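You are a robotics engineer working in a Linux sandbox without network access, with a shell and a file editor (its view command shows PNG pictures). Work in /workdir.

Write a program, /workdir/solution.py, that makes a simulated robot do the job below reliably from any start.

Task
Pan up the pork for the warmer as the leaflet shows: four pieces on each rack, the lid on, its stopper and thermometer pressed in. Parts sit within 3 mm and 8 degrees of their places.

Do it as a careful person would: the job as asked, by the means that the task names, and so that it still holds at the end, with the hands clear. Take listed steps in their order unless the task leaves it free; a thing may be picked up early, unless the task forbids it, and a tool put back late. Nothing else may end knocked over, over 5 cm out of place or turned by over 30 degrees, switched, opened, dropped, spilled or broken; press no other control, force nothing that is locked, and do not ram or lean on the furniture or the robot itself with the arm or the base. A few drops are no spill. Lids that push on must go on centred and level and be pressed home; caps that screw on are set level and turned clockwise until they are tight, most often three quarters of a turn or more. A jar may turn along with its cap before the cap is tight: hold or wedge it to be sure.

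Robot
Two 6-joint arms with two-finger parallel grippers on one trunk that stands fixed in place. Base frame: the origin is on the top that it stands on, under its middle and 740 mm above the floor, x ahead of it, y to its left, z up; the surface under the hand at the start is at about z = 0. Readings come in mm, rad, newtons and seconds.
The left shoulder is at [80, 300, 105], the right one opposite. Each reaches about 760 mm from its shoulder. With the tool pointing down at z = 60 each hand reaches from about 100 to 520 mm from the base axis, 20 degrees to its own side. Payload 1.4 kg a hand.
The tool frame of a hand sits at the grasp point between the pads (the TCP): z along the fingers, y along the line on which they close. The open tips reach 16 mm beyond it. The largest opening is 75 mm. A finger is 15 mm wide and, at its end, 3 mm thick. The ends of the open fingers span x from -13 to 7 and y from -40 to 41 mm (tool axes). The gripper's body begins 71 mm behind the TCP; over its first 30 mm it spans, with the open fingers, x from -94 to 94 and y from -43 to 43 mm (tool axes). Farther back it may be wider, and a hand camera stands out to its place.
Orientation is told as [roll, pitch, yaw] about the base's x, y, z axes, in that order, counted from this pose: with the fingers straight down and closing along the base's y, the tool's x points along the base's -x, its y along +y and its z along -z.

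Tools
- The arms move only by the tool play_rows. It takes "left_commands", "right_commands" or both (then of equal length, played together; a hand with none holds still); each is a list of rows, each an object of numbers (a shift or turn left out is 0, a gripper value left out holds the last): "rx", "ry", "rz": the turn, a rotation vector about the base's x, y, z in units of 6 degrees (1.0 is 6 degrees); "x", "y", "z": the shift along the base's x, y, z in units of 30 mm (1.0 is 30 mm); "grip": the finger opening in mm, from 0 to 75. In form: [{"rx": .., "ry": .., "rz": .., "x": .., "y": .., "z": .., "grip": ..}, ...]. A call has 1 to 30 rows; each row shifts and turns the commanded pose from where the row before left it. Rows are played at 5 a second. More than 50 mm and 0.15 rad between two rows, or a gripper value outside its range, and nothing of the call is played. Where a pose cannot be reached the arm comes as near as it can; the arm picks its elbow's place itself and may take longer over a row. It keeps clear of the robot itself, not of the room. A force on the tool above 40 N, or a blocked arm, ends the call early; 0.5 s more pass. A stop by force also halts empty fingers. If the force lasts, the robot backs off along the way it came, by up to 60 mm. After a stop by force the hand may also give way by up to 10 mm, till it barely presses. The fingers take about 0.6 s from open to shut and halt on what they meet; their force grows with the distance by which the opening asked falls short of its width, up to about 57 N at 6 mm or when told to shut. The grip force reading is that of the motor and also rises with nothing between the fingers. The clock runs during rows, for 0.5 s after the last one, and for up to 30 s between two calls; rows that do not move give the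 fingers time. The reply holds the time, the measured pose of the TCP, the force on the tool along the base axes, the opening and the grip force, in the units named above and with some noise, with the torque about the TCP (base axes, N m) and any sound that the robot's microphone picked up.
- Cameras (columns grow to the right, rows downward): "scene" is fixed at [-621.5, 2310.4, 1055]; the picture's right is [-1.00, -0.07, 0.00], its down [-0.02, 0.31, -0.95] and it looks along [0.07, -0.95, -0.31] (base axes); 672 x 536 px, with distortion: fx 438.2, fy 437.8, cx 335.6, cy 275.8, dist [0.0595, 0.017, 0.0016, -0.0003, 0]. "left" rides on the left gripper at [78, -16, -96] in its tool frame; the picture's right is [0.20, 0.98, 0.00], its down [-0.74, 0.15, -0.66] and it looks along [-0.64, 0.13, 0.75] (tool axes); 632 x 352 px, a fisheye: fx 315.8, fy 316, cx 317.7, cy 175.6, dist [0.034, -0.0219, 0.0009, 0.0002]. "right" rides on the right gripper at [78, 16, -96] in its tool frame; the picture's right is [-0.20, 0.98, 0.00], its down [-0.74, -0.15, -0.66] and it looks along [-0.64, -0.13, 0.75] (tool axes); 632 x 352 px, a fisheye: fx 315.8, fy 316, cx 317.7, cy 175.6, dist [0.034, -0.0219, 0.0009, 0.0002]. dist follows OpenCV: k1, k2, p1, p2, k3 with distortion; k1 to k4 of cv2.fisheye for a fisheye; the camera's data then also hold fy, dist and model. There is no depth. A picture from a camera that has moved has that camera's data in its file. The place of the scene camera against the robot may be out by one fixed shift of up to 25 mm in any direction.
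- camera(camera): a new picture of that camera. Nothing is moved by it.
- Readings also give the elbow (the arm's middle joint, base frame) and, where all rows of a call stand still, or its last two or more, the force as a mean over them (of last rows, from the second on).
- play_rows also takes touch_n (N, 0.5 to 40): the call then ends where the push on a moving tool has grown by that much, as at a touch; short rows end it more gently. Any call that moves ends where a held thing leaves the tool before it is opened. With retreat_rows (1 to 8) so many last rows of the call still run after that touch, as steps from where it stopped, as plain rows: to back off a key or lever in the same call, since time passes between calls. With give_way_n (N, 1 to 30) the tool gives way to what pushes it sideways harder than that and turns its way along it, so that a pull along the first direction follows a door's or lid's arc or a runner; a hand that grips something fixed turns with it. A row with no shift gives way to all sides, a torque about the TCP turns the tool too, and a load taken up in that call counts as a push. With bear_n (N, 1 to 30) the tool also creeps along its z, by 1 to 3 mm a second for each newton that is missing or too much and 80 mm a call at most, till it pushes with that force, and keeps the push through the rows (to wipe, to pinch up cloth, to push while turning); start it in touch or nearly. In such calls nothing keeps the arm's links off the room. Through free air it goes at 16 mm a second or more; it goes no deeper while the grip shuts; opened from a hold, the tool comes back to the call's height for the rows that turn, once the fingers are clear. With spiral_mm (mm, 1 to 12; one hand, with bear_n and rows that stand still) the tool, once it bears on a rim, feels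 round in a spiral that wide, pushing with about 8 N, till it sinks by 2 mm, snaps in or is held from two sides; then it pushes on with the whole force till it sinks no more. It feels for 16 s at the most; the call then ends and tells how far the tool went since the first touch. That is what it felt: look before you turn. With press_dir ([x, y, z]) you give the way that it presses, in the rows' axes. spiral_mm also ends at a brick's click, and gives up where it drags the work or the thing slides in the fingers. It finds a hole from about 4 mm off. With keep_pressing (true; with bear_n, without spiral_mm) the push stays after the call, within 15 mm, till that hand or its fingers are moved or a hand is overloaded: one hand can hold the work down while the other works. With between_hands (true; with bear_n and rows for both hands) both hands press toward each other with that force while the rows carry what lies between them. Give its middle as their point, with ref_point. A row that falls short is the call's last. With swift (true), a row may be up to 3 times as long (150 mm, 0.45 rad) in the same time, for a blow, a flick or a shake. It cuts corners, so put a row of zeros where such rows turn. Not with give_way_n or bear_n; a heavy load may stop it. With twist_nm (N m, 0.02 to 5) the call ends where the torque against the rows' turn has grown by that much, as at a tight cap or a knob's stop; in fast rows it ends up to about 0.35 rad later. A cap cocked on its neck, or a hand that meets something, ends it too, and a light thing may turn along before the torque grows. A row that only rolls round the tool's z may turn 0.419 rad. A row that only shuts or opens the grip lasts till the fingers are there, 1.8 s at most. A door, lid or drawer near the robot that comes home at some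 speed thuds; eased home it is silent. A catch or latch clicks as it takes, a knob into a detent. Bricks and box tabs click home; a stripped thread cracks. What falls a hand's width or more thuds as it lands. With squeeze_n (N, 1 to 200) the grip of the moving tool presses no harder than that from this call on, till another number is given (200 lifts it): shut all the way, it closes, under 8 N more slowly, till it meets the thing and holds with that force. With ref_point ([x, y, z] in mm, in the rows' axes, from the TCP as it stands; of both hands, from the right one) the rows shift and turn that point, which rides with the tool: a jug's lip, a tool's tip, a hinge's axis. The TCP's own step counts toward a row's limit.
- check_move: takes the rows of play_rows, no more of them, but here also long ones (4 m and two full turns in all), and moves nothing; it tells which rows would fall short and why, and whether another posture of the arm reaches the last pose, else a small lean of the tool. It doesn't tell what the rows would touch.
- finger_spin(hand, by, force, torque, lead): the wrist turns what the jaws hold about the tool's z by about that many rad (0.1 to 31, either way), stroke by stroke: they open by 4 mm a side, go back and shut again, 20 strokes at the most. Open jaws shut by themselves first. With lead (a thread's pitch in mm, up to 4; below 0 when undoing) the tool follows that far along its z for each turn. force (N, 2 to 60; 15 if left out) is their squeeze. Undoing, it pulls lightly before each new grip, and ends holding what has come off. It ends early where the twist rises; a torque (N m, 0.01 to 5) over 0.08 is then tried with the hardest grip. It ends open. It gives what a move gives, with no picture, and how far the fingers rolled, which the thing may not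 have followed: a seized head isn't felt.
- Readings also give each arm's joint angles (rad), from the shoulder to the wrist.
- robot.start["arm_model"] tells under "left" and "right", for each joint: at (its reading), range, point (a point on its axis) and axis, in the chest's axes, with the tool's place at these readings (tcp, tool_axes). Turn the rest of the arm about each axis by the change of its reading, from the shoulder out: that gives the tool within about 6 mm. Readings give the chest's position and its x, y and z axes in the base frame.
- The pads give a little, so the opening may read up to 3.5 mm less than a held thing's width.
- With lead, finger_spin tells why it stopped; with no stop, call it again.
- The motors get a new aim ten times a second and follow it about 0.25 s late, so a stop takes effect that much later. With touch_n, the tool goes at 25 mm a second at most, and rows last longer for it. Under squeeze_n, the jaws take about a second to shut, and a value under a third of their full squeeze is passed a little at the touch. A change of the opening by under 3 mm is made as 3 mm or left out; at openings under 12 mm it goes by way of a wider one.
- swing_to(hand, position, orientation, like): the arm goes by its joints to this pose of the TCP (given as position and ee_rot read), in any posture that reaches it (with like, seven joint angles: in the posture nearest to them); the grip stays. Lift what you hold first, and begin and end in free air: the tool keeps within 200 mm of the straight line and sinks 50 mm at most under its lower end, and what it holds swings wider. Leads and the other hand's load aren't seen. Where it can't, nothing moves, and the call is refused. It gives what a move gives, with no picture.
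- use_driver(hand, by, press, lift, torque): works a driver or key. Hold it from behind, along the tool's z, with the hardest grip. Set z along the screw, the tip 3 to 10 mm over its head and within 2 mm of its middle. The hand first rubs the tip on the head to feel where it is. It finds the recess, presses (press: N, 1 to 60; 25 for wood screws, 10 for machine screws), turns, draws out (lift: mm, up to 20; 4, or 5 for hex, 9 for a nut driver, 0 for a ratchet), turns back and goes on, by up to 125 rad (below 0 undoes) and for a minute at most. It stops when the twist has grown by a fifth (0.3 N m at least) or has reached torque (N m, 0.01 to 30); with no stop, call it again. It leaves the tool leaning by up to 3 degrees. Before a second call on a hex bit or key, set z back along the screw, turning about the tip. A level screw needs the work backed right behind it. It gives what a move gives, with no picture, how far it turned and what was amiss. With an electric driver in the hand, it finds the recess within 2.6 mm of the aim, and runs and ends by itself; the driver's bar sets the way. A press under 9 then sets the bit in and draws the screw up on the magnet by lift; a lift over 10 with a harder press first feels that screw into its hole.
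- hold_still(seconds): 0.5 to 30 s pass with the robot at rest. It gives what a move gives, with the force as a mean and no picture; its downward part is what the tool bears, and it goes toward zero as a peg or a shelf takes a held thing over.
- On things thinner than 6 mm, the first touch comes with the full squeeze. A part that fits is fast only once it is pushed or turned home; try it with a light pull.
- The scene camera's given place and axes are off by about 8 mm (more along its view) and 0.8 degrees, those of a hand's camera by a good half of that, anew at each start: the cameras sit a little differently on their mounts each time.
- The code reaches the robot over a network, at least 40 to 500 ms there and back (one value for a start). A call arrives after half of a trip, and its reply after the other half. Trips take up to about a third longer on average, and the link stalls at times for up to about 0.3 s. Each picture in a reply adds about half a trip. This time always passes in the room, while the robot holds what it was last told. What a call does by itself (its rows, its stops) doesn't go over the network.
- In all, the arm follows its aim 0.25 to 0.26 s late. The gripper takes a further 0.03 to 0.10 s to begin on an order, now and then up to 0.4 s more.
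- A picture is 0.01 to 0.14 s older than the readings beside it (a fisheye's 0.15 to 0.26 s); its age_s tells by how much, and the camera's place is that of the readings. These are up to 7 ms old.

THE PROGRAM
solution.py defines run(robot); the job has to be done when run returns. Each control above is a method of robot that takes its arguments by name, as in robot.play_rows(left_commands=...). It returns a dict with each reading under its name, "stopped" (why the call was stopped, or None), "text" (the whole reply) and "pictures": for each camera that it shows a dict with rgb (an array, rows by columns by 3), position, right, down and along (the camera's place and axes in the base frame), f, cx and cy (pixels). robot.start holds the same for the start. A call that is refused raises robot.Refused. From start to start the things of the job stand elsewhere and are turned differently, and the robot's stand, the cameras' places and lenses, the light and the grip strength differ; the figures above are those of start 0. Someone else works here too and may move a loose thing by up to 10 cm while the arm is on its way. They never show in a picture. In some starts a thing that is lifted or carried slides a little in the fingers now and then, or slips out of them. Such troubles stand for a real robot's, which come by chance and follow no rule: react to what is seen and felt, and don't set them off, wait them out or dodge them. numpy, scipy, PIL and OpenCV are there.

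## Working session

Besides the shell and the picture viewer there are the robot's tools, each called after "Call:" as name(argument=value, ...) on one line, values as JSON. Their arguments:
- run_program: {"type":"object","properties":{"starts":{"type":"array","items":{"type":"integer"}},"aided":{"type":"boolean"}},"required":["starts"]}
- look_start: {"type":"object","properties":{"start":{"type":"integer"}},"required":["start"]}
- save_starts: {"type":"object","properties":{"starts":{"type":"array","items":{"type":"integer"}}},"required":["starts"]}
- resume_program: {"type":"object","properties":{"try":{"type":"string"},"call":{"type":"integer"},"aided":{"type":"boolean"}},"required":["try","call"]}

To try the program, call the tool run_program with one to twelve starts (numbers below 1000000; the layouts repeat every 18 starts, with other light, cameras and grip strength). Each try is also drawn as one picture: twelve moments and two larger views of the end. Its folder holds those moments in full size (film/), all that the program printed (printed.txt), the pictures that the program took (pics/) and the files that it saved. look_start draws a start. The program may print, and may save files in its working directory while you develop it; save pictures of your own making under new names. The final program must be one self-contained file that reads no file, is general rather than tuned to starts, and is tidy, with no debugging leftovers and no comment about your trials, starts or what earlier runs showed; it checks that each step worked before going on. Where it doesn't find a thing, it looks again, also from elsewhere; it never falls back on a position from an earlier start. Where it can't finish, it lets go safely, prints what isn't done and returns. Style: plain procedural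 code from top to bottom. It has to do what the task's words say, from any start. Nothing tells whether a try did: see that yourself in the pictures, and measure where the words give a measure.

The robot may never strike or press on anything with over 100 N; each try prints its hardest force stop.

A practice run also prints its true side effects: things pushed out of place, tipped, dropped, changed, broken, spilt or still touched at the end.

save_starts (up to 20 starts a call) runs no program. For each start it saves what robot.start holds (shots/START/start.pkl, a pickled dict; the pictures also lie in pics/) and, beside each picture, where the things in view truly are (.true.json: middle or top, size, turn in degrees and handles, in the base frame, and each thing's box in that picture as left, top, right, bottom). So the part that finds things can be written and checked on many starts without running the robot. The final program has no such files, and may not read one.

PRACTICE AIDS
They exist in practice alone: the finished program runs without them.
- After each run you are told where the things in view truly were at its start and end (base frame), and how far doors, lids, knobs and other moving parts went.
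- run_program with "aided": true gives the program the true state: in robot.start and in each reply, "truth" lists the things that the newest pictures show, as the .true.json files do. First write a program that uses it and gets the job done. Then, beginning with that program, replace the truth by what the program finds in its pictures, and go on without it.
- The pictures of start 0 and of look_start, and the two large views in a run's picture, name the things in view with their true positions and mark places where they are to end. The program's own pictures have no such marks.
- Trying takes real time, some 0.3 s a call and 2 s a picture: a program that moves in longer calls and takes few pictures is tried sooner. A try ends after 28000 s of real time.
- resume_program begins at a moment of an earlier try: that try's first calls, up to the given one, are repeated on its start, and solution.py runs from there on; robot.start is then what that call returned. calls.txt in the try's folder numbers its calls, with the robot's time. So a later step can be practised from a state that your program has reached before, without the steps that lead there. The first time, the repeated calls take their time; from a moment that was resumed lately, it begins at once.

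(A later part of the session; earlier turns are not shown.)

```bash
cd /workdir; cat src/c_fit.py src/d_search.py
```

```text
# ------------------------------------------------------------------ fitting a model to a picture

NEAR = np.array([5, 5, 7, 2 * DEG, 2 * DEG, 3 * DEG])


def edges_of(kind, pose, camera):
    """The model's edges in the table frame, with the outline that its round bodies show to this camera."""
    edges = np.vstack([kind.edges] + outline(kind, (inverse(pose) @ camera)[:3, 3]))
    edges[:, :12] = (edges[:, :12].reshape(-1, 4, 3) @ pose[:3, :3].T).reshape(-1, 12)
    edges[:, :3] += pose[:3, 3]
    return edges


def outline(kind, eye):
    """Edge samples round the union of the model's convex bodies, as seen from eye."""
    ahead = unit(-eye)
    across = unit(np.cross(ahead, np.eye(3)[np.argmin(np.abs(ahead))]))
    plane = np.stack([across, np.cross(ahead, across)], 1)
    rims = []
    for body in kind.bodies:
        depths = (body - eye) @ ahead / length(eye)
        flat = np.float32((body - eye) @ plane / depths[:, None])
        order = cv2.convexHull(flat, returnPoints=False)[:, 0]
        order = np.r_[order, order[0]]
        rims.append((flat[order], depths[order]))
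    parts = []
    for flat, depths in rims:
        part = strip(flat @ plane.T, kind.spacing, bright=0 if kind.channel == GREY else -1, up=ahead, channel=kind.channel)
        ends = np.r_[0, np.cumsum(length(np.diff(flat, axis=0)))]
        depth = np.interp((np.arange(len(part)) + 0.5) * ends[-1] / len(part), ends, depths)
        clear = np.ones(len(part), bool)
        for other, _ in rims:
            if other is not flat:
                clear &= [cv2.pointPolygonTest(other, point, True) < -0.3 for point in (part[:, :3] @ plane).tolist()]
        part[:, :3] = eye + (part[:, :3] - eye) * depth[:, None]
        parts.append(part[clear])
    return parts


def sample(image, pixels):
    flat = np.float32(pixels).reshape(len(pixels), -1, 2)
    return cv2.remap(image, flat, None, cv2.INTER_LINEAR, borderMode=cv2.BORDER_REPLICATE).reshape(pixels.shape[:-1])


def in_picture(view, points):
    """Which points lie in the part of the picture that the fingers leave free."""
    pixels = project(carry(inverse(view.camera), points))
    inside = np.all((pixels > 0) & (pixels < [WIDTH - 1, HEIGHT - 1]), -1)
    columns, rows = np.moveaxis(np.where(inside[..., None], pixels, 0).round().astype(int), -1, 0)
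    return inside & view.free[rows, columns]


def facing(view, edges):
    back = unit(view.camera[:3, 3] - edges[:, :3])
    return (np.sum(back * edges[:, 9:12], 1) >= 0) & (length(np.cross(back, edges[:, 3:6])) > 0.2)


def in_sight(view, edges, screens=(), backdrops=()):
    """Which edge samples face the camera, lie in the picture, are behind no screen and before no backdrop."""
    back = view.camera[:3, 3] - edges[:, :3]
    seen = facing(view, edges) & in_picture(view, edges[:, :3])
    for solids, steps in ((screens, np.r_[0, np.geomspace(4, 260, 24)]), (backdrops, -np.arange(5, 200, 12))):
        if len(solids) and seen.any():
            steps = np.minimum(steps, length(back[seen])[:, None] - 30)
            rays = edges[seen, None, :3] + steps[..., None] * unit(back[seen])[:, None]
            seen[seen] = distance_to(solids, rays, 1).min(1) > 1
    return seen


def profiles(view, edges, centre, reach):
    """How strongly each edge shows at half-pixel steps across it, and how a change of pose moves it."""
    into_camera = inverse(view.camera)
    points = edges[:, :3]
    pixels = project(carry(into_camera, points))
    slopes = np.stack([project(carry(into_camera, points + step)) - pixels for step in np.eye(3)], 1)
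    along = unit(np.einsum("ni,nij->nj", edges[:, 3:6], slopes))
    across = along[:, ::-1] * [1, -1]
    gradient = np.einsum("nij,nj->ni", slopes, across)
    offsets = np.arange(-reach, reach + 0.1, 0.5)
    is_bar = edges[:, 12] > 0
    half_width = np.where(is_bar, np.maximum(length(gradient) * edges[:, 12], 0.9), 0)
    sides = np.stack([-half_width + 0.8, -half_width - 0.8, half_width + 0.8, half_width - 0.8], 1)
    spots = (pixels[:, None, None, None] + (sides[:, :, None] + offsets)[..., None, None] * across[:, None, None, None]
             + np.array([-1.5, 0, 1.5])[:, None] * along[:, None, None, None])
    values = np.zeros(spots.shape[:3])
    for channel in np.unique(edges[:, 13]).astype(int):
        chosen = edges[:, 13] == channel
        values[chosen] = sample(view.images[channel], spots[chosen]).mean(-1)
    rise, fall = values[:, 0] - values[:, 1], values[:, 3] - values[:, 2]
    sign = np.sign(np.sum(gradient * edges[:, 6:9], 1))[:, None]
    strength = np.where(is_bar[:, None], (rise + fall) / 2 - np.abs(rise - fall) / 4,
                        np.where(sign == 0, np.abs(rise), rise * sign))
    return strength, np.hstack([gradient, np.cross(points - centre, gradient)])


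def peaks(strength):
    """Offsets in pixels and weights of the local maxima of each profile."""
    before, here, after = strength[:, :-2], strength[:, 1:-1], strength[:, 2:]
    is_peak = (here >= before) & (here > after) & (here > 0.025)
    offsets = (np.arange(here.shape[1]) - (here.shape[1] - 1) / 2) / 2
    offsets = offsets + 0.25 * (before - after) / np.minimum(before - 2 * here + after, -1e-6)
    return np.where(is_peak, offsets, 0), np.where(is_peak, np.tanh(here / 0.12), 0)


def best_guess(strength, jacobian, spread):
    """The change of pose, drawn from its spread, that puts the most samples on edges."""
    random = np.random.default_rng(0)
    root, rows = np.linalg.cholesky(spread), np.arange(len(strength))
    response = np.float32(np.pad(np.tanh(np.maximum(strength, 0) / 0.15), ((0, 0), (1, 1))))
    middle = response.shape[1] // 2
    chosen = np.zeros((1, 6))
    for size, count in ((1.1, 1500), (0.45, 60), (0.2, 50), (0.08, 40)):
        blur = max(size * middle / 16, 1)
        smooth = cv2.GaussianBlur(response, (0, 1), blur, sigmaY=0.01)
        draws = np.vstack([chosen, (chosen + size * random.normal(size=(count, len(chosen), 6))).reshape(-1, 6)])
        columns = np.clip(np.rint(2 * draws @ (jacobian @ root).T).astype(int) + middle, 0, 2 * middle)
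        scores = smooth[rows, columns].mean(1) - 0.002 * length(draws) ** 2
        chosen = draws[np.argsort(-scores)[:10]]
    return root @ chosen[0]


def fit(view, kind, expected, spread, hidden_by=(), start=None):
    """Fit a model near its expected pose, or near start; gives the pose, its spread and how well it matched.

    score is the part of the visible edges that was found beyond chance, share the part that was visible.
    """
    pose, firmness = expected if start is None else start, np.linalg.inv(spread)
    for stage, width in enumerate((0, 1.5, 1.0, 0.7)):
        edges = edges_of(kind, pose, view.camera)
        if stage < 2 or kind.bodies:
            seen = in_sight(view, edges, *hidden_by)
        if seen.sum() < 12:
            return Record(pose=expected, score=0.0, share=0.0, surprise=0.0)
        share, edges = seen.sum() / max(facing(view, edges).sum(), seen.sum()), edges[seen]
        if stage == 0:
            jacobian = profiles(view, edges, pose[:3, 3], 0)[1]
            near = spread if start is None else np.linalg.inv(firmness + np.diag(NEAR ** -2.0))
            reach = np.ceil(min(3 * np.percentile(np.sqrt(np.sum(jacobian @ near * jacobian, 1)), 80), 30))
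            if reach > 3:
                pose = nudge(pose, best_guess(*profiles(view, edges, pose[:3, 3], reach), near))
            continue
        slack = np.hypot(1, kind.roughness * FOCAL[0] / np.median(length(edges[:, :3] - view.camera[:3, 3])))
        width *= slack
        reach = np.ceil(5 * width)
        strength, jacobian = profiles(view, edges, pose[:3, 3], reach)
        offsets, weights = peaks(strength)
        so_far, step = difference(pose, expected), np.zeros(6)
        for _ in range(4):
            belief = weights * np.exp(-0.5 * ((offsets - (jacobian @ step)[:, None]) / width) ** 2)
            total = belief.sum(1)
            trust = total / (total + 0.15) / slack ** 2
            target = np.sum(belief * offsets, 1) / (total + 1e-9)
            information = firmness + jacobian.T @ (jacobian * trust[:, None])
            step = np.linalg.solve(information, jacobian.T @ (trust * target) - firmness @ so_far)
        pose = nudge(pose, step)
    chance = min(weights.sum(1).mean() * 1.25 * width / (reach - 0.5), 0.8)
    step = difference(pose, expected)
    return Record(pose=pose, spread=np.linalg.inv(information), step=step, surprise=step @ firmness @ step,
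                  score=(belief.max(1).mean() - chance) / (1 - chance), share=share, edges=edges, found=belief.max(1))


def best_twin(view, kind, pose, hidden_by):
    """Of a pose and those in which the thing looks much the same, the move to the one that matches best, and its fit."""
    moves = [np.eye(4), *kind.twins]
    fits = [fit(view, kind, pose @ move, np.diag(NEAR / 5) ** 2, hidden_by) for move in moves]
    return max(zip(moves, fits), key=lambda pair: pair[1].score * pair[1].share ** 0.1)


# ------------------------------------------------------------------ searching a picture

CELL, MARGIN = 6.0, 40
DIRECTIONS = np.arange(12) * np.pi / 12


def ground(centre, radius, z, cell):
    """A level square grid of points, indexed by x and then by y."""
    steps = np.arange(-radius, radius, cell) + cell / 2
    x, y = np.meshgrid(centre[0] + steps, centre[1] + steps, indexing="ij")
    return np.stack([x, y, np.full_like(x, z)], -1)


def edge_maps(view, channel, centre, radius, z):
    """Per direction and per cell of a level plane: how clearly a step up, a step down, a bar or any step shows."""
    points = ground(centre, radius, z, CELL / 2)
    seen = in_picture(view, points) & (length(points - view.camera[:3, 3]) < 750)
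    flat = sample(view.images[channel], project(carry(inverse(view.camera), points)))
    dx, dy, dxx, dyy, dxy = (cv2.Sobel(flat, -1, in_y, in_x, scale=0.25)
                             for in_x, in_y in ((1, 0), (0, 1), (2, 0), (0, 2), (1, 1)))
    slope, twist = np.hypot(dx, dy) + 1e-6, np.hypot(dxx - dyy, 2 * dxy) + 1e-6
    step_size = np.tanh(slope / 0.15) * seen
    bar_size = np.tanh(np.maximum(twist - dxx - dyy, 0) / 0.4) * seen
    maps = []
    for angle in np.float32(DIRECTIONS):
        cosine = (dx * np.cos(angle) + dy * np.sin(angle)) / slope
        double = ((dyy - dxx) * np.cos(2 * angle) - 2 * dxy * np.sin(2 * angle)) / twist
        layers = [size * np.maximum(1 - (1 - agreement) / fade, 0) for size, agreement, fade in
                  ((step_size, cosine, 0.1), (step_size, -cosine, 0.1), (bar_size, double, 0.4))]
        maps.append([cv2.dilate(layer, np.ones((4, 4)))[1::2, 1::2] for layer in layers])
    maps = np.array(maps)
    maps = np.concatenate([maps, maps[:, :2].max(1, keepdims=True)], 1)
    return np.int8(100 * (maps - 0.6 * maps.mean(0)))


def template(kind, rest):
    """About a hundred edge samples that show from anywhere above a thing."""
    if kind.sketch and rest[2, 2] > 0.99:
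        return np.vstack(kind.sketch) + np.eye(14)[2] * rest[2, 3]
    edges = edges_of(kind, rest, shift(z=2000))
    if kind.bodies:
        edges[len(kind.edges):, 2] = edges[len(kind.edges):, 2].mean()
    edges = edges[edges[:, 11] >= 0]
    return edges[::max(len(edges) // 110, 1)]


def search(view, kind, rest, centre, radius, count, cache):
    """The turns and level shifts of the pose rest, within radius of centre, that best explain a picture."""
    size = 2 * round(radius / CELL)
    edges = template(kind, rest)
    levels = [(kind.channel, z) for z in np.round(edges[:, 2] / 16 + 0.01) * 16]
    for channel, z in set(levels) - set(cache):
        cache[channel, z] = edge_maps(view, channel, centre, (size / 2 + MARGIN) * CELL, z)
    normals = np.cross(edges[:, 3:6], UP)
    polarity = np.sign(np.sum(normals * edges[:, 6:9], 1))
    yaws = np.arange(0, (kind.period if rest[2, 2] > 0.99 else 2 * np.pi) + 0.01, 4 * DEG)
    scores = np.zeros((len(yaws), size, size), np.int16)
    for score, yaw in zip(scores, yaws):
        cells = np.rint(carry(turn(2, yaw), edges[:, :3])[:, :2] / CELL).astype(int) + MARGIN
        facing = np.rint((np.arctan2(normals[:, 1], normals[:, 0]) + yaw + np.pi * (polarity < 0)) * 12 / np.pi) % 24
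        layers = np.where(edges[:, 12] > 0, 2, np.where(polarity == 0, 3, facing // 12))
        for (i, j), level, direction, layer in zip(cells.tolist(), levels, (facing % 12).astype(int), layers.astype(int)):
            score += cache[level][direction, layer, i:i + size, j:j + size]
    best, best_yaw, poses = scores.max(0), yaws[scores.argmax(0)], []
    while len(poses) < count and best.max() > 15 * len(edges):
        i, j = np.unravel_index(best.argmax(), best.shape)
        x, y = centre[:2] + (np.array([i, j]) - size / 2 + 0.5) * CELL
        poses.append(shift(x, y) @ turn(2, best_yaw[i, j]) @ rest)
        best[max(i - 4, 0):i + 5, max(j - 4, 0):j + 5] = 0
    return poses
```

```bash
cd /workdir; cat src/e_filter.py src/f_find.py
```

```text
# ------------------------------------------------------------------ the estimate of arms and things

# An arm's errors: joint offsets, joint give per N m, a drift that fades with posture, and its mount.
OFFSETS, GIVE, DRIFT, BASE = slice(0, 6), slice(6, 12), slice(12, 18), slice(18, 24)
USUAL_ERRORS = np.r_[np.r_[np.zeros(6), 0, 0.06, 0, 0.15, 0.75, 0, np.zeros(6)] * DEG, 2.8, 0, -1, 0, -0.87 * DEG, 0]
ERROR_SIZES = np.r_[np.r_[0.6, 0.6, 0.7, 2.7, 1.8, 2.7, 0.001, 0.03, 0.03, 0.2, 0.25, 0.3,
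                          0.1, 0.08, 0.1, 0.15, 0.15, 0.15] * DEG, 11, 4, 4, np.array([0.3, 0.55, 0.1]) * DEG]
BACKLASH = np.array([0.14, 0, 0, 0, 0.04, 0.04]) * DEG
MOUNT_SIZES = np.array([4, 4, 4, 0.5 * DEG, 0.5 * DEG, 0.5 * DEG])


def new_world(robot):
    arms = {hand: Record(hand=hand, errors=USUAL_ERRORS.copy(), slot=slice(24 * index, 24 * index + 24),
                         camera=camera_mount(hand), mount_spread=np.diag(MOUNT_SIZES ** 2), held=None,
                         joints=np.zeros(6), last_look=np.zeros(6), slack=np.zeros(6), failures=[])
            for index, hand in enumerate(SIDE)}
    world = Record(robot=robot, arms=arms, things=[], spread=np.diag(np.tile(ERROR_SIZES, 2) ** 2),
                   unexplored=[], random=np.random.default_rng(0))
    note(world, robot.start)
    return world


def note(world, reply):
    """Take in the readings of a reply."""
    for hand, arm in world.arms.items():
        joints = np.delete(reply[hand + "_joint angles"], 2)
        arm.slack = np.clip(arm.slack - (joints - arm.joints), -BACKLASH, BACKLASH)
        arm.joints, arm.opening = joints, reply[hand + "_grip_width"]
        if arm.held:
            arm.held.pose = tool_pose(arm) @ arm.held.grip
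    return reply


def joint_errors(arm, joints, load=None):
    load = (arm.held.kind.mass if arm.held else 0.0) if load is None else load
    return arm.errors[OFFSETS] + arm.errors[DRIFT] + arm.errors[GIVE] * weight_torques(arm.hand, links(arm.hand, joints), load)


def mount_error(arm):
    return nudge(mount(arm.hand), arm.errors[BASE]) @ inverse(mount(arm.hand))


def true_links(arm, joints):
    """Where the links truly are at these joint readings."""
    return mount_error(arm) @ links(arm.hand, joints + joint_errors(arm, joints))


def tool_pose(arm):
    return true_links(arm, arm.joints + arm.slack)[6]


def joints_for(arm, tool):
    """The joint readings at which the tool truly has this pose."""
    joints = solve_joints(arm.hand, inverse(mount_error(arm)) @ tool)
    return joints - joint_errors(arm, joints)


def turned_spread(pose, sizes):
    """The spread in table axes of errors whose sizes are given along the pose's heading."""
    axes = np.kron(np.eye(2), turn(2, heading(pose))[:3, :3])
    return axes @ np.diag(np.square(sizes)) @ axes.T


def add_thing(world, kind):
    count = len(world.spread)
    world.spread = np.pad(world.spread, (0, 6))
    world.things.append(Record(kind=kind, slot=slice(count, count + 6), pose=None, place=None, seen=False, checked=False,
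                               covered=False, corrections=0))
    return world.things[-1]


def forget(world, thing, pose, sizes):
    """Start a thing's estimate anew at this pose."""
    thing.pose, thing.checked = pose, False
    world.spread[thing.slot] = world.spread[:, thing.slot] = 0
    world.spread[thing.slot, thing.slot] = turned_spread(pose, sizes)


def loosen(world, thing, sizes):
    world.spread[thing.slot, thing.slot] += turned_spread(thing.pose, sizes)


def solids(things):
    return [(thing.pose, thing.kind.slabs) for thing in things if thing.pose is not None]


def blinds(world, thing):
    """The solids that may hide a thing, and those against which its outline would not show."""
    others = [other for other in world.things if other is not thing]
    return (solids(other for other in others if other.kind.opaque),
            solids(other for other in others if other.kind.channel == thing.kind.channel != GREY))


def aim(world, view):
    """Bring a view's camera pose up to date; the drift of other postures is forgotten on the way."""
    arm = view.arm
    kept = np.exp(-length(view.joints - arm.last_look) / 1.2)
    arm.last_look = view.joints
    arm.errors[DRIFT] *= kept
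    index = np.arange(arm.slot.start, arm.slot.stop)[DRIFT]
    world.spread[index] *= kept
    world.spread[:, index] *= kept
    world.spread[index, index] += (1 - kept ** 2) * ERROR_SIZES[DRIFT] ** 2
    view.camera = true_links(arm, view.joints)[6] @ arm.camera


def arm_effect(world, arm, joints, point):
    """How the errors of the estimate shift and turn a point that rides with the hand."""
    frames = true_links(arm, joints)
    axes = joint_axes(arm.hand, frames)
    by_joint = np.hstack([np.cross(axes, point - frames[:6, :3, 3]), axes]).T
    by_mount = np.eye(6)
    by_mount[:3, 3:] = np.cross(np.eye(3), point - mount(arm.hand)[:3, 3]).T
    effect = np.zeros((6, len(world.spread)))
    effect[:, arm.slot] = np.hstack([by_joint, by_joint * weight_torques(arm.hand, frames), by_joint, by_mount])
    return effect


def is_exact(kind):
    """Whether a model is so true to its thing that any view of it tells where it is."""
    return kind.roughness < 1


def fit_noise(kind, ray):
    """What a fit to one picture may be off by, for the model is not exact; most of it along the ray."""
    span = length(kind.slabs[:, 3:5] + kind.slabs[:, 6:7]).max()
    error = kind.roughness / 1.5 + length(ray) / 1500
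    noise = np.diag(np.square([error] * 3 + [2 * error / span] * 2 + [error / span]))
    noise[:3, :3] += np.outer(ray, ray) * (error / span) ** 2
    return noise


def absorb(world, effect, spread, step, new_spread):
    """Kalman update: a quantity that was expected with this spread has moved by step and has new_spread."""
    gain = np.linalg.solve(spread, effect @ world.spread).T
    change = gain @ step
    world.spread -= gain @ (spread - new_spread) @ gain.T
    world.spread = (world.spread + world.spread.T) / 2
    for arm in world.arms.values():
        arm.errors = arm.errors + change[arm.slot]
    for thing in world.things:
        if thing.pose is not None:
            thing.pose = nudge(thing.pose, change[thing.slot])


def examine(world, view, thing, start=None):
    """Fit a thing where it is expected."""
    aim(world, view)
    centre = thing.pose[:3, 3]
    effect = -arm_effect(world, view.arm, view.joints, centre)
    effect[:, thing.slot] = np.eye(6)
    spread = effect @ world.spread @ effect.T + fit_noise(thing.kind, centre - view.camera[:3, 3])
    found = fit(view, thing.kind, thing.pose, spread, blinds(world, thing), start)
    found.good = found.score > thing.kind.needed and found.share > 0.15 and found.surprise < 28
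    found.effect, found.prior = effect, spread
    return found


def observe(world, view, thing, start=None):
    """Fit a thing where it is expected and, if it is there, learn from the fit."""
    found = examine(world, view, thing, start)
    if found.good:
        absorb(world, found.effect, found.prior, found.step, found.spread)
    return found


def measure_pork(world, view, thing):
    """Centre a piece between its extremes as seen from above: the pieces differ in shape but fill the same box."""
    aim(world, view)
    grid = ground((0, 0), 64, 18, 0.5)[:, 68:-68]
    meat = sample(view.images[MEAT], project(carry(inverse(view.camera) @ thing.pose, grid))) > 0.5
    labels = cv2.connectedComponents(cv2.morphologyEx(np.uint8(meat), cv2.MORPH_OPEN, np.ones((5, 5))))[1]
    spots = grid[labels == np.bincount(labels[labels > 0], minlength=2).argmax()][:, :2]
    excess = np.abs(np.ptp(spots, axis=0) - PORK_BOX)
    if np.any(excess > 7):
        return False
    effect = -arm_effect(world, view.arm, view.joints, thing.pose[:3, 3])
    effect[:, thing.slot] = np.eye(6)
    effect = thing.pose[:3, :2].T @ effect[:3]
    noise = np.diag(np.array([0.6, 0.9]) ** 2 + (excess / 3) ** 2)
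    spread = effect @ world.spread @ effect.T + noise
    absorb(world, effect, spread, (spots.min(0) + spots.max(0)) / 2, np.zeros((2, 2)))
    return True


def remember(world):
    return world.spread.copy(), [(item, vars(item).copy()) for item in [*world.arms.values(), *world.things]]


def recall(world, memory):
    world.spread = memory[0].copy()
    for item, fields in memory[1]:
        vars(item).update(fields)


# ------------------------------------------------------------------ pictures

FINGER = np.array([(6.7, 0, 16), (6.7, 2.6, 16), (-5.5, 0, 16), (-5.5, 2.6, 16),
                   (6.7, 0, -10.4), (6.7, 7.5, -10.4), (-27, 0, -10.4), (-27, 7.5, -10.4),
                   (6.7, 2, -53.3), (6.7, 25.5, -53.3), (-64, 2, -53.3), (-64, 25.5, -53.3),
                   (6.7, 2, -72), (6.7, 25.5, -72), (-64, 2, -72), (-64, 25.5, -72)])


def free_pixels(arm):
    """The part of the picture that the gripper does not cover."""
    free = np.ones((HEIGHT, WIDTH), np.uint8)
    parts = [FINGER[rows] * [1, side, 1] + [0, side * arm.opening / 2, 0]
             for side in (1, -1) for rows in (slice(0, 8), slice(4, 16))]
    shares = np.linspace(0, 1, 5)[:, None, None, None]
    for corners in parts + [loop(45, 48, 0, -60, -38)[::7], loop(45, 48, 0, -75, -38)[::7]]:
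        dense = (shares * corners + (1 - shares) * corners[:, None]).reshape(-1, 3)
        cv2.fillConvexPoly(free, cv2.convexHull(project(carry(inverse(arm.camera), dense)).astype(np.int32)), 0)
    return cv2.erode(free, np.ones((9, 9)), borderValue=0) > 0


def channels(rgb):
    """Local contrast, and three cuts of a redness that is blind to grey, to brass and to the colour cast."""
    grey = cv2.GaussianBlur(np.float32(rgb).mean(2), (0, 0), 0.5) + 12
    logs = np.log(cv2.GaussianBlur(np.float32(rgb), (0, 0), 0.7) + 12)
    redness = logs @ np.float32([1, -1.6, 0.6])
    redness -= np.median(redness[np.abs(redness - np.percentile(redness[::5], 30)) < 0.1])
    meat = cv2.GaussianBlur(cv2.medianBlur(4 * np.clip(redness, 0.08, 0.24), 5), (0, 0), 0.7)
    return [grey / cv2.GaussianBlur(grey, (0, 0), 12), meat, np.maximum(redness - 0.35, 0), np.clip(-3 * redness, 0.1, 0.7)]


def take_view(world, arm):
    rgb = world.robot.camera(camera=arm.hand)["pictures"][arm.hand]["rgb"]
    view = Record(arm=arm, joints=arm.joints + arm.slack, free=free_pixels(arm), images=channels(rgb))
    aim(world, view)
    return view


def find_camera_mount(arm, view):
    """Correct the camera's place on the hand from the edges of the open fingers."""
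    edges = []
    for side in (1, -1):
        corners = FINGER * [1, side, 1] + [0, side * arm.opening / 2, 0]
        far_edge = [(-5.6, side * arm.opening / 2, 15.3), (-48, side * (arm.opening / 2 + 2.2), -34.6)]
        edges += [strip(corners[[0, 1, 5, 9]], 2, bright=-side, up=(1, 0, 0)), strip(far_edge, 3, bright=side, up=(1, 0, 0))]
    on_hand = Record(camera=arm.camera, images=view.images, free=np.indices((HEIGHT, WIDTH))[0] < 295)
    found = fit(on_hand, model("fingers", [], edges), np.eye(4), arm.mount_spread)
    if found.score > 0.5 and found.surprise < 28:
        arm.camera = inverse(found.pose) @ arm.camera
        arm.mount_spread = found.spread + np.diag((MOUNT_SIZES / 20) ** 2)
    return found


# ------------------------------------------------------------------ finding things

WANTED = [PAN, GRATE, LOW_RACK, TALL_RACK, LID, HOLDER, LEAFLET] + [PORK] * 8 + [STOPPER, THERMOMETER]
SMALL = ("pork", "stopper", "thermometer")
ON_TABLE = np.array([60, 60, 0.3, 0.1 * DEG, 0.1 * DEG, 0.5])


def supports(world, thing):
    return solids(other for other in world.things if other is not thing and other.kind in (GRATE, PAN, LID, LOW_RACK, TALL_RACK))


def doubt(world, thing, pose):
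    """The sizes of the errors of a pose that a search has given; pork may lie aslant on an edge."""
    kind = thing.kind
    if kind is PORK:
        ends = carry(pose, np.array([(x, 0, 0) for x in np.linspace(-52, 52, 9)]))
        gaps = distance_to(supports(world, thing), ends, 5)
        level = gaps.max() < 3 or (gaps.min() > 5 and abs(pose[2, 3]) < 3)
        return np.array([12, 12, 2 if level else 7, 1 * DEG, (1 if level else 12) * DEG, 12 * DEG])
    return np.array([12, 12, 5, 2 * DEG, 2 * DEG, 0.01]) if kind.name in SMALL else ON_TABLE


def middle(kind, pose):
    return carry(pose, UP[None] * (kind.slabs[:, 2] + kind.slabs[:, 5]).max() / 2)[0]


def onto_support(world, thing, pose, eye):
    """Slide a small thing along the line of sight until it stands on something."""
    if thing.kind.name not in SMALL:
        return pose
    ray = middle(thing.kind, pose) - eye
    steps = (np.arange(150, -1, -3.0) - pose[2, 3])[:, None] / ray[2] * ray
    stands = np.r_[distance_to(supports(world, thing), pose[:3, 3] + steps[:-1], 1) < 1, True]
    return shift(*steps[stands.argmax()]) @ pose


def sightings(world, view, things, centre, radius, floor=0.0):
    """Search one picture for things of these kinds; gives the fits that are worth a closer look."""
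    aim(world, view)
    cache, results = {}, []
    for thing in things:
        kind = thing.kind
        for pose in search(view, kind, shift(z=floor), centre, radius, 9 if kind is PORK else 3, cache):
            pose = onto_support(world, thing, pose, view.camera[:3, 3])
            effect = arm_effect(world, view.arm, view.joints, pose[:3, 3])
            spread = (effect @ world.spread @ effect.T + turned_spread(pose, doubt(world, thing, pose))
                      + fit_noise(kind, pose[:3, 3] - view.camera[:3, 3]))
            found = fit(view, kind, pose, spread, blinds(world, thing)[:1], pose)
            if found.score < 0.6 * kind.needed or found.surprise > 20:
                continue
            if kind.twins:
                found = best_twin(view, kind, found.pose, blinds(world, thing)[:1])[1]
            if found.score > kind.needed and found.share > 0.35:
                results.append(Record(kind=kind, view=view, rest=pose, seen=inverse(view.camera) @ found.pose,
                                      quality=found.score * np.sqrt(found.share)))
    return sorted(results, key=lambda sighting: -sighting.quality)


def headed_like(pose, like):
    return pose @ turn(2, np.pi) if pose[:3, 0] @ like[:3, 0] < 0 else pose


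def seen_pose(world, sighting):
    """Where a sighting puts its thing now."""
    aim(world, sighting.view)
    return sighting.view.camera @ sighting.seen


def adopt(world, thing, sighting):
    """Start a thing's estimate from a sighting, unless another thing is there."""
    pose = seen_pose(world, sighting)
    others = solids(other for other in world.things if other is not thing and other.kind is not HOLDER)
    if distance_to(others, middle(thing.kind, pose)[None], 0)[0] < 0:
        return False
    rest = shift(*pose[:2, 3], sighting.rest[2, 3]) @ turn(2, heading(pose))
    forget(world, thing, rest, doubt(world, thing, rest))
    return observe(world, sighting.view, thing, pose).good


def agreement(world, views, thing):
    """Fit a thing in all views, nearest first; how much more speaks for its being there than against it."""
    ordered = sorted(views, key=lambda view: length(view.camera[:3, 3] - thing.pose[:3, 3]))
    fits = [observe(world, view, thing) for view in ordered if length(view.camera[:3, 3] - thing.pose[:3, 3]) < 680]
    return sum(found.share * (1 if found.good else -1) for found in fits)


def sight_table(world, views, things):
    """Search what each view shows of the table."""
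    kinds = list({thing.kind.name: thing for thing in things}.values())
    results = []
    for view in views:
        ahead = view.camera[:3, 2] - 0.15 * view.camera[:3, 1]
        centre = view.camera[:3, 3] + ahead * min(view.camera[2, 3] / max(-ahead[2], 0.1), 500)
        results += sightings(world, view, kinds, centre, 390)
    return sorted(results, key=lambda sighting: -sighting.quality)


def calibrate(world, landmarks, candidates):
    """Learn the arms' errors from sightings of the parts that can be told from a single picture."""
    left = candidates
    for _ in range(2):
        waiting, left = left, []
        for sighting in waiting:
            thing, memory = next(thing for thing in landmarks if thing.kind is sighting.kind), remember(world)
            if not (adopt(world, thing, sighting) if thing.pose is None
                    else observe(world, sighting.view, thing, headed_like(seen_pose(world, sighting), thing.pose)).good):
                recall(world, memory)
                left.append(sighting)
    for thing in landmarks:
        thing.pose = None
    world.spread *= 4


def identify(world, views, things, candidates):
    """Give each thing the best of the sightings that the other views bear out."""
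    for thing in things:
        for sighting in [sighting for sighting in candidates if sighting.kind is thing.kind]:
            candidates.remove(sighting)
            memory = remember(world)
            if adopt(world, thing, sighting) and agreement(world, views, thing) > 0.5:
                break
            recall(world, memory)
```

```bash
cd /workdir; cat src/g_space.py src/h_move.py src/i_look.py
```

```text
# ------------------------------------------------------------------ free space

WALL_X = 768.0
FIXTURES = [(shift(), np.array([slab(55, 55, 55, 0, 110), slab(32, 32, 32, 0, 900)]))]
FIXTURES += [(mount(hand), np.array([slab(100, 36, 0, -105, -98), slab(40, 40, 40, -105, 35), slab(85, 85, 85, -30, 45)])) for hand in SIDE]
UPPER_ARM_BALLS = [(1, 0, 0, z, 36) for z in (60, 110, 160, 210)]
ARM_BALLS = ([(2, 0, 0, 0, 42)] + [(2, -60, 0, z, 34) for z in (45, 95, 145, 195, 245)]
             + [(3, 0, 0, 37, 36), (4, 0, 0, 0, 36), (5, 0, 0, 42, 32)])
LEVERS = np.array([400, 400, 350, 230, 190, 130])
MARGIN_ON_THE_WAY = 18.0


def hand_balls(arm, opening):
    """Balls that fill the gripper and its camera, as rows of link, x, y, z and radius."""
    balls = [(x, y, -86, 16) for x in (-9, -32, -55, -78) for y in (-27, 0, 27)] + [(25, 0, -105, 18), (55, 0, -112, 18)]
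    balls += [(*carry(arm.camera, np.array([[x, y, -12]]))[0], 13) for x in (-9, 9) for y in (-9, 9)]
    for z in (14.5, 10, 5, 0, -6, -13, -21, -30, -40, -51, -63):
        back, radius = (np.interp(-z, (-16, 10.4, 53.3), values) for values in ((-5.5, -27, -64), (1.3, 3.8, 12.7)))
        count = round((6.7 - back) / max(2 * radius, 5) + 0.5)
        balls += [(x, side * (opening / 2 + radius), z, radius) for side in (1, -1)
                  for x in np.linspace(back + radius, 6.7 - radius, count)]
    return np.insert(balls, 0, 6, axis=1)


def hull(kind):
    """Points on the edges of a thing's slabs."""
    spacing = np.clip(kind.slabs[:, 3:5].max() / 6, 8, 18)
    return np.vstack([strip(loop(half_x + corner, half_y + corner, corner, z + side * half_z, x, y), spacing)[:, :3]
                      for x, y, z, half_x, half_y, half_z, corner, _ in kind.slabs for side in (-1, 1)])


def placed_balls(frames, balls):
    balls = np.array(balls, float)
    frames = frames[..., balls[:, 0].astype(int), :3, :]
    return np.einsum("...ij,...j->...i", frames[..., :3], balls[:, 1:4]) + frames[..., 3], balls[:, 4]


def obstacles(world, skip=None):
    return FIXTURES + solids(thing for thing in world.things if thing is not skip) + world.unexplored


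def other_arm(world, arm):
    return world.arms["left" if arm.hand == "right" else "right"]


def as_solid(arm):
    balls = UPPER_ARM_BALLS + ARM_BALLS + [(6, x, 0, z, 48) for x, z in ((-55, -75), (0, -75), (65, -100), (-10, -20))]
    centres, radii = placed_balls(true_links(arm, arm.joints), balls)
    return shift(), np.array([slab(r, r, r, z - r, z + r, x, y) for (x, y, z), r in zip(centres, radii)])


def clearance(arm, joints, around, opening, load=None):
    """The gap that the arm, and the points of a load in its tool frame, leave at each of these postures."""
    balls = [ARM_BALLS, hand_balls(arm, opening)]
    if load is not None:
        balls.append(np.c_[np.full(len(load), 6), load, np.zeros(len(load))])
    gaps = []
    for batch in np.array_split(joints, len(joints) // 100 + 1):
        frames = true_links(arm, batch)
        centres, radii = placed_balls(frames, np.vstack(balls))
        gap = np.minimum(distance_to(around, centres, 62), np.minimum(centres[..., 2], WALL_X - centres[..., 0]))
        own, own_radii = placed_balls(frames, UPPER_ARM_BALLS)
        hand = slice(len(ARM_BALLS), None)
        gap[:, hand] = np.minimum(gap[:, hand], (length(centres[:, hand, None] - own[:, None]) - own_radii).min(-1))
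        gaps.append((gap - radii).min(-1))
    return np.concatenate(gaps)


def like_failures(arm, tools):
    """How much these poses of the tool resemble those in which something went wrong."""
    return sum(np.exp(-np.sum(((tools - failed)[..., :3, :] / [0.4, 0.4, 0.4, 100]) ** 2, (-2, -1))) for failed in arm.failures)


def load_of(arm):
    return carry(arm.held.grip, hull(arm.held.kind)) if arm.held else None


def route(world, arm, goal, opening):
    """Postures from the present one to goal whose straight connections are free and keep a load level."""
    around = obstacles(world, arm.held) + [as_solid(other_arm(world, arm))]
    ends, load, opening = np.array([arm.joints, goal]), load_of(arm), max(opening, arm.opening)
    end_gaps = clearance(arm, ends, around, opening, load) - 1.5

    def tilts(joints):
        return np.arccos(np.clip((links(arm.hand, joints)[:, 6] @ arm.held.grip)[:, 2, 2], -1, 1))

    def free(joints):
        needed = np.minimum((end_gaps + 0.08 * length((joints[:, None] - ends) * LEVERS)).min(1), MARGIN_ON_THE_WAY)
        level = tilts(joints) < tilts(ends).max() + leeway * arm.held.kind.sway if arm.held else True
        return level & (clearance(arm, joints, around, opening, load) > needed)

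    def connected(first, second):
        return free(np.linspace(first, second, int(length((second - first) * LEVERS) / 12) + 2)).all()

    for leeway in (1, 1, 2, 3):
        if connected(*ends):
            return ends
        shares = np.clip(world.random.uniform(-0.3, 1.3, (400, 1)), 0, 1)
        strays = world.random.normal((0, -0.2, -0.1, 0, 0, 0), 0.35, (400, 6)) * world.random.uniform(0.2, 1.3, (400, 1))
        vias = ends[0] + shares * (ends[1] - ends[0]) + strays
        vias = vias[joint_room(vias) > 0.08]
        nodes = np.vstack([ends, vias[free(vias)][:90]])
        costs, checked = length((nodes[:, None] - nodes) * LEVERS) + 80, set()
        while len(checked) < 300:
            totals, previous = dijkstra(costs, indices=1, return_predecessors=True)
            if np.isinf(totals[0]):
                break
            path = [0]
            while path[-1] != 1:
                path.append(previous[path[-1]])
            for edge in set(zip(path, path[1:])) - checked:
                checked.add(edge)
                if not connected(*nodes[list(edge)]):
                    costs[edge] = costs[edge[::-1]] = np.inf
                    break
            else:
                return nodes[path]
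    raise Setback("no free way for the " + arm.hand + " arm")


# ------------------------------------------------------------------ moves

ROW_KEYS, ROW_UNIT = ("x", "y", "z", "rx", "ry", "rz"), np.array([30, 30, 30, 6 * DEG, 6 * DEG, 6 * DEG])
PARKED = np.array([-1.3, -0.3, 1.5, 1.4, 1.57, 0.0])


def play(world, arm, steps, opening=None, **options):
    """Play shifts and turns of the tool; any stop is a setback."""
    grip = {} if opening is None else {"grip": float(opening)}
    rows = [dict(zip(ROW_KEYS, (step / ROW_UNIT).tolist()), **grip) for step in steps]
    for first in range(0, len(rows), 30):
        reply = note(world, world.robot.play_rows(**{arm.hand + "_commands": rows[first:first + 30]}, **options))
        if reply["stopped"]:
            raise Setback(f"the {arm.hand} arm was stopped: {reply['stopped']}")
        if "out of reach" in reply["text"]:
            raise Setback(f"the {arm.hand} arm fell short of its goal")


def eased(rows):
    """Shares of a way at the ends of at least this many rows, of which the first and the last are short."""
    sizes = np.r_[0, 0.5, np.ones(max(int(np.ceil(rows)) - 1, 0)), 0.5]
    return np.cumsum(sizes) / sizes.sum()


def travel(world, arm, goal, opening=None):
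    """Go to a posture by a free way."""
    if joint_room(goal) < 0:
        raise Setback(f"out of the {arm.hand} arm's reach")
    postures = route(world, arm, goal, opening or 0)
    pace, steps = (32, 0.1) if arm.held else (46, 0.14), []
    for start, end in zip(postures, postures[1:]):
        shares = np.linspace(0, 1, 40)[:, None]
        tools = links(arm.hand, start + shares * (end - start))[:, 6]
        bits = np.array([difference(after, before) for before, after in zip(tools, tools[1:])])
        rows = np.r_[0, np.cumsum((length(bits.reshape(-1, 2, 3)) / pace).max(1))]
        tools = links(arm.hand, start + np.interp(eased(rows[-1]) * rows[-1], rows, shares[:, 0])[:, None] * (end - start))[:, 6]
        steps += [difference(after, before) for before, after in zip(tools, tools[1:])]
    play(world, arm, steps + [np.zeros(6)], opening)


def step_to(arm, tool):
    """The shift and turn to command so that the tool truly gets to this pose."""
    joints = joints_for(arm, tool) - arm.slack
    if joint_room(joints) < 0:
        raise Setback(f"out of the {arm.hand} arm's reach")
    return difference(links(arm.hand, joints)[6], links(arm.hand, arm.joints)[6])


def slide(world, arm, tool, pace=15.0, **options):
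    """Move the tool straight to a pose, by pace mm a row."""
    step = step_to(arm, tool)
    shares = np.diff(eased(max(length(step[:3]) / pace, length(step[3:]) / 0.06)))
    play(world, arm, np.r_[shares, 0][:, None] * step, **options)


def settle(world, arm, tool, within=0.7):
    """Take out what friction and sag have left of a move."""
    for _ in range(4):
        step = step_to(arm, tool)
        if length(step[:3]) < within and length(step[3:]) < within / 80:
            break
        slide(world, arm, tool)


def grip(world, arm, opening, squeeze=200):
    play(world, arm, [np.zeros(6)], opening, squeeze_n=squeeze)


def press(world, arm, force, **options):
    """Push straight down; true if something snapped home."""
    rows = {arm.hand + "_commands": [{"z": 0.0}] * 20}
    return "snap" in note(world, world.robot.play_rows(**rows, bear_n=force, press_dir=[0, 0, -1], **options))["text"]


def make_room(world, arm):
    """Get the other arm out of this one's way."""
    other = other_arm(world, arm)
    if length((other.joints - PARKED) * LEVERS) > 40:
        travel(world, other, PARKED)


# ------------------------------------------------------------------ looking

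SURVEY = [((-1.4, -0.2, 1.4, 1.4, 1.2, 1.9), 75), ((-1.3, 0.5, 0.7, 1.4, 0.8, 1.9), 75),
          ((-0.5, -0.4, 1.8, 1.4, 0.7, 1.9), 75), ((-0.7, 0.0, 1.4, 1.3, 0.6, 1.9), 0),
          ((0.3, 0.4, 0.8, 1.4, 1.1, 1.9), 0), ((0.3, 0.1, 1.3, 1.2, 0.7, 1.9), 0),
          ((0.3, -0.3, 1.75, 1.4, 1.57, 0.0), 75), ((1.2, -0.6, 2.0, 1.4, 2.6, -1.9), 0),
          ((0.2, -0.2, 1.7, 1.4, 2.5, -1.9), 0), ((-0.6, -0.1, 1.5, 1.4, 2.2, -1.5), 75)]
WANDER = np.array([0.25, 0.25, 0.05, 0.02 * DEG, 0.02 * DEG, 0.1 * DEG])
PLAY_IN_THE_FINGERS = np.array([1.2, 0.4, 1.2, 1 * DEG, 2.5 * DEG, 1.5 * DEG])


def missing(world):
    return [thing for thing in world.things if thing.pose is None]


def note_table(world):
    """The table reaches at least as far to the sides as the things on it."""
    sides = np.concatenate([carry(thing.pose, hull(thing.kind))[:, 1] for thing in world.things if thing.pose is not None])
    world.table = np.array([(0, sides.min()), (WALL_X - 20, sides.max())])


def tour(world, stray=0.0):
    """Pictures of the whole table from both hands."""
    views = []
    for arm in (world.arms["right"], world.arms["left"]):
        make_room(world, arm)
        for posture, opening in SURVEY:
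            travel(world, arm, posture + stray * world.random.uniform(-1, 1, 6), opening)
            views.append(take_view(world, arm))
            if opening:
                find_camera_mount(arm, views[-1])
    return views


def find_missing(world, views):
    """Search pictures for the things that have no pose; the large ones first, for the others may stand on them."""
    for small in (False, True):
        things = [thing for thing in missing(world) if (thing.kind.name in SMALL) == small]
        if things:
            identify(world, views, things, sight_table(world, views, things))


def survey(world):
    """Find all things and the errors of the arms."""
    for kind in WANTED:
        add_thing(world, kind)
    world.unexplored = [(shift(), np.array([slab(350, 900, 0, 0, 100, 480)]))]
    views = tour(world)
    landmarks = [thing for thing in world.things if thing.kind in (PAN, GRATE, LOW_RACK, TALL_RACK)]
    candidates = sight_table(world, views, landmarks)
    calibrate(world, landmarks, candidates)
    identify(world, views, landmarks, candidates)
    find_missing(world, views)
    if missing(world):
        find_missing(world, tour(world, 0.1))
    world.unexplored = []
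    note_table(world)


def riders(world, thing):
    """The things that have been put on or into this one."""
    direct = [other for other in world.things if other.place and other.place.parent is thing]
    return direct + [rider for other in direct for rider in riders(world, other)]


def follow(world, view, thing):
    """Search a picture for a thing that is no longer where it was; what it carries goes along."""
    memory, before = remember(world), thing.pose
    floor = before[2, 3] if thing.place else 0.0
    for sighting in sightings(world, view, [thing], before[:3, 3], 140, floor):
        if adopt(world, thing, sighting):
            if thing.kind.period == np.pi:
                thing.pose = headed_like(thing.pose, before)
            for rider in riders(world, thing):
                forget(world, rider, thing.pose @ inverse(before) @ rider.pose, NEAR / 2)
            return True
        recall(world, memory)
    return False


def refit_grip(world, view, thing):
    """See how the held thing sits in the fingers; if it is not as it was taken, it has slid."""
    tool = view.camera @ inverse(view.arm.camera)
    expected = tool @ thing.first_grip
    lever = np.kron(np.eye(2), tool[:3, :3])
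    lever[:3, 3:] = np.cross(tool[:3, :3].T, expected[:3, 3] - carry(tool, 8 * UP[None])).T
    noise = fit_noise(thing.kind, expected[:3, 3] - view.camera[:3, 3])
    for slid, looseness in enumerate((1, np.array([6, 1, 6, 2, 4, 2]))):
        spread = lever @ np.diag((looseness * PLAY_IN_THE_FINGERS) ** 2) @ lever.T
        found = fit(view, thing.kind, expected, spread + noise, blinds(world, thing))
        if found.score > thing.kind.needed and found.surprise < 16:
            if slid or is_exact(thing.kind):
                thing.pose = nudge(expected, spread @ np.linalg.solve(spread + noise, found.step))
                thing.grip = inverse(tool) @ thing.pose
            if slid:
                thing.first_grip = thing.grip
            return True
    return False


def look(world, arm, wanted=None):
    """Take a picture and bring all that it shows up to date; what has clearly gone, or is wanted, is searched for."""
    view, fits = take_view(world, arm), {}
    for thing in sorted(world.things, key=lambda thing: (thing.kind.roughness, thing.kind is PAN)):
        thing.seen = False
        if thing is arm.held:
            thing.seen = refit_grip(world, view, thing)
        elif thing.pose is not None and not thing.covered and length(thing.pose[:3, 3] - view.camera[:3, 3]) < 480:
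            loosen(world, thing, WANDER)
            fits[thing] = found = (observe if is_exact(thing.kind) else examine)(world, view, thing)
            thing.seen = found.good and (is_exact(thing.kind) or found.surprise < 10)
    for thing, found in fits.items():
        gone = found.share > 0.6 and found.score < 0.4 * thing.kind.needed and not thing.place
        if not thing.seen and (thing is wanted or gone):
            thing.seen = follow(world, view, thing) or (found.score > 0.7 * thing.kind.needed and found.surprise < 16)
    return view


def viewpoint(world, points, distance, directions, stray, used):
    """An empty hand and a posture from which it sees some points, from near one of the directions but a new one."""
    centre, offers = points.mean(0), []
    screens = solids(thing for thing in world.things if thing.kind.opaque)
    for arm in [arm for arm in world.arms.values() if not arm.held]:
        wished = unit(world.random.choice(directions, 8000))
        away = unit(world.random.normal(wished, (stray, stray, 0)))
        cameras = np.tile(np.eye(4), (len(away), 1, 1))
        cameras[:, :3, :3] = Rotation.random(len(away), world.random).as_matrix()
        cameras[:, :3, 3] = centre + away * distance * world.random.uniform(0.9, 1.25, (len(away), 1))
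        joints = joints_for(arm, cameras @ inverse(arm.camera))
        good = np.flatnonzero((joint_room(joints) > 0.08) & (np.sum(cameras[:, :3, 2] * away, 1) < -0.6))
        hidden = 1 - in_picture(Record(camera=cameras[good], free=free_pixels(arm)), points).mean(1)
        sight_lines = centre + away[good, None] * np.linspace(60, distance, 12)[:, None]
        costs = 5000 * hidden + length((joints[good] - arm.joints) * LEVERS) + 500 * length(away - wished)[good] ** 2
        costs += sum(800 * np.exp(-(length(away[good] - side) / 0.4) ** 2) for side in used)
        costs += 2000 * (distance_to(screens, sight_lines, 5).min(1) < 5)
        costs += 500 * like_failures(arm, cameras[good] @ inverse(arm.camera))
        free = clearance(arm, joints[good], obstacles(world), arm.opening) > MARGIN_ON_THE_WAY
        offers += [(cost, arm, joints[index], away[index]) for cost, index in zip(costs[free], good[free])]
    if not offers and stray < 0.5:
        return viewpoint(world, points, distance, directions, stray + 0.2, used)
    if not offers:
        raise Setback("no place to look from")
    _, arm, posture, side = min(offers, key=lambda offer: offer[0])
    used.append(side)
    return arm, posture


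def surroundings(thing, margin):
    """A grid of points at half a thing's height that reaches beyond it by a margin."""
    half = (np.abs(thing.kind.slabs[:, :2]) + thing.kind.slabs[:, 3:5] + thing.kind.slabs[:, 6:7]).max(0) + margin
    grid = np.array(list(product(np.linspace(-1, 1, 9) * half[0], np.linspace(-1, 1, 5) * half[1], [0])))
    return carry(thing.pose, grid + middle(thing.kind, shift()))


def look_at(world, thing, points, distance, directions=(UP,), stray=0.02, used=None):
    """Go and look at a thing from where these points are in view."""
    arm, posture = viewpoint(world, points, distance, directions, stray, [] if used is None else used)
    make_room(world, arm)
    travel(world, arm, posture)
    return look(world, arm, thing)


def seek(world, thing):
    """Look for a thing from several sides of where it was, and at last on the whole table."""
    used = []
    for margin, distance in ((30, 240), (80, 320), (80, 320), (80, 320)):
        look_at(world, thing, surroundings(thing, margin), distance, stray=0.4, used=used)
        if thing.seen:
            return
    thing.pose = thing.place = None
    find_missing(world, tour(world, 0.1))


def inspect(world, thing):
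    """Measure a thing from straight above; a lid on the pan hides it and takes a look from the side as well."""
    view = look_at(world, thing, surroundings(thing, 10), 190 if thing.kind.name in SMALL else 280)
    if not thing.seen:
        return seek(world, thing)
    if thing.kind is PORK:
        measure_pork(world, view, thing)
    if thing.kind.twins and not riders(world, thing):
        aim(world, view)
        thing.pose = thing.pose @ best_twin(view, thing.kind, thing.pose, blinds(world, thing))[0]
    if thing.kind is LID and thing.place:
        points = np.vstack([surroundings(thing, 10), surroundings(thing.place.parent, 20)])
        corners = np.array(list(product((-0.5, 0.5), (-0.5, 0.5), [0.75]))) @ thing.pose[:3, :3].T
        look_at(world, thing, points, 360, corners, 0.1)
    thing.checked = True
```

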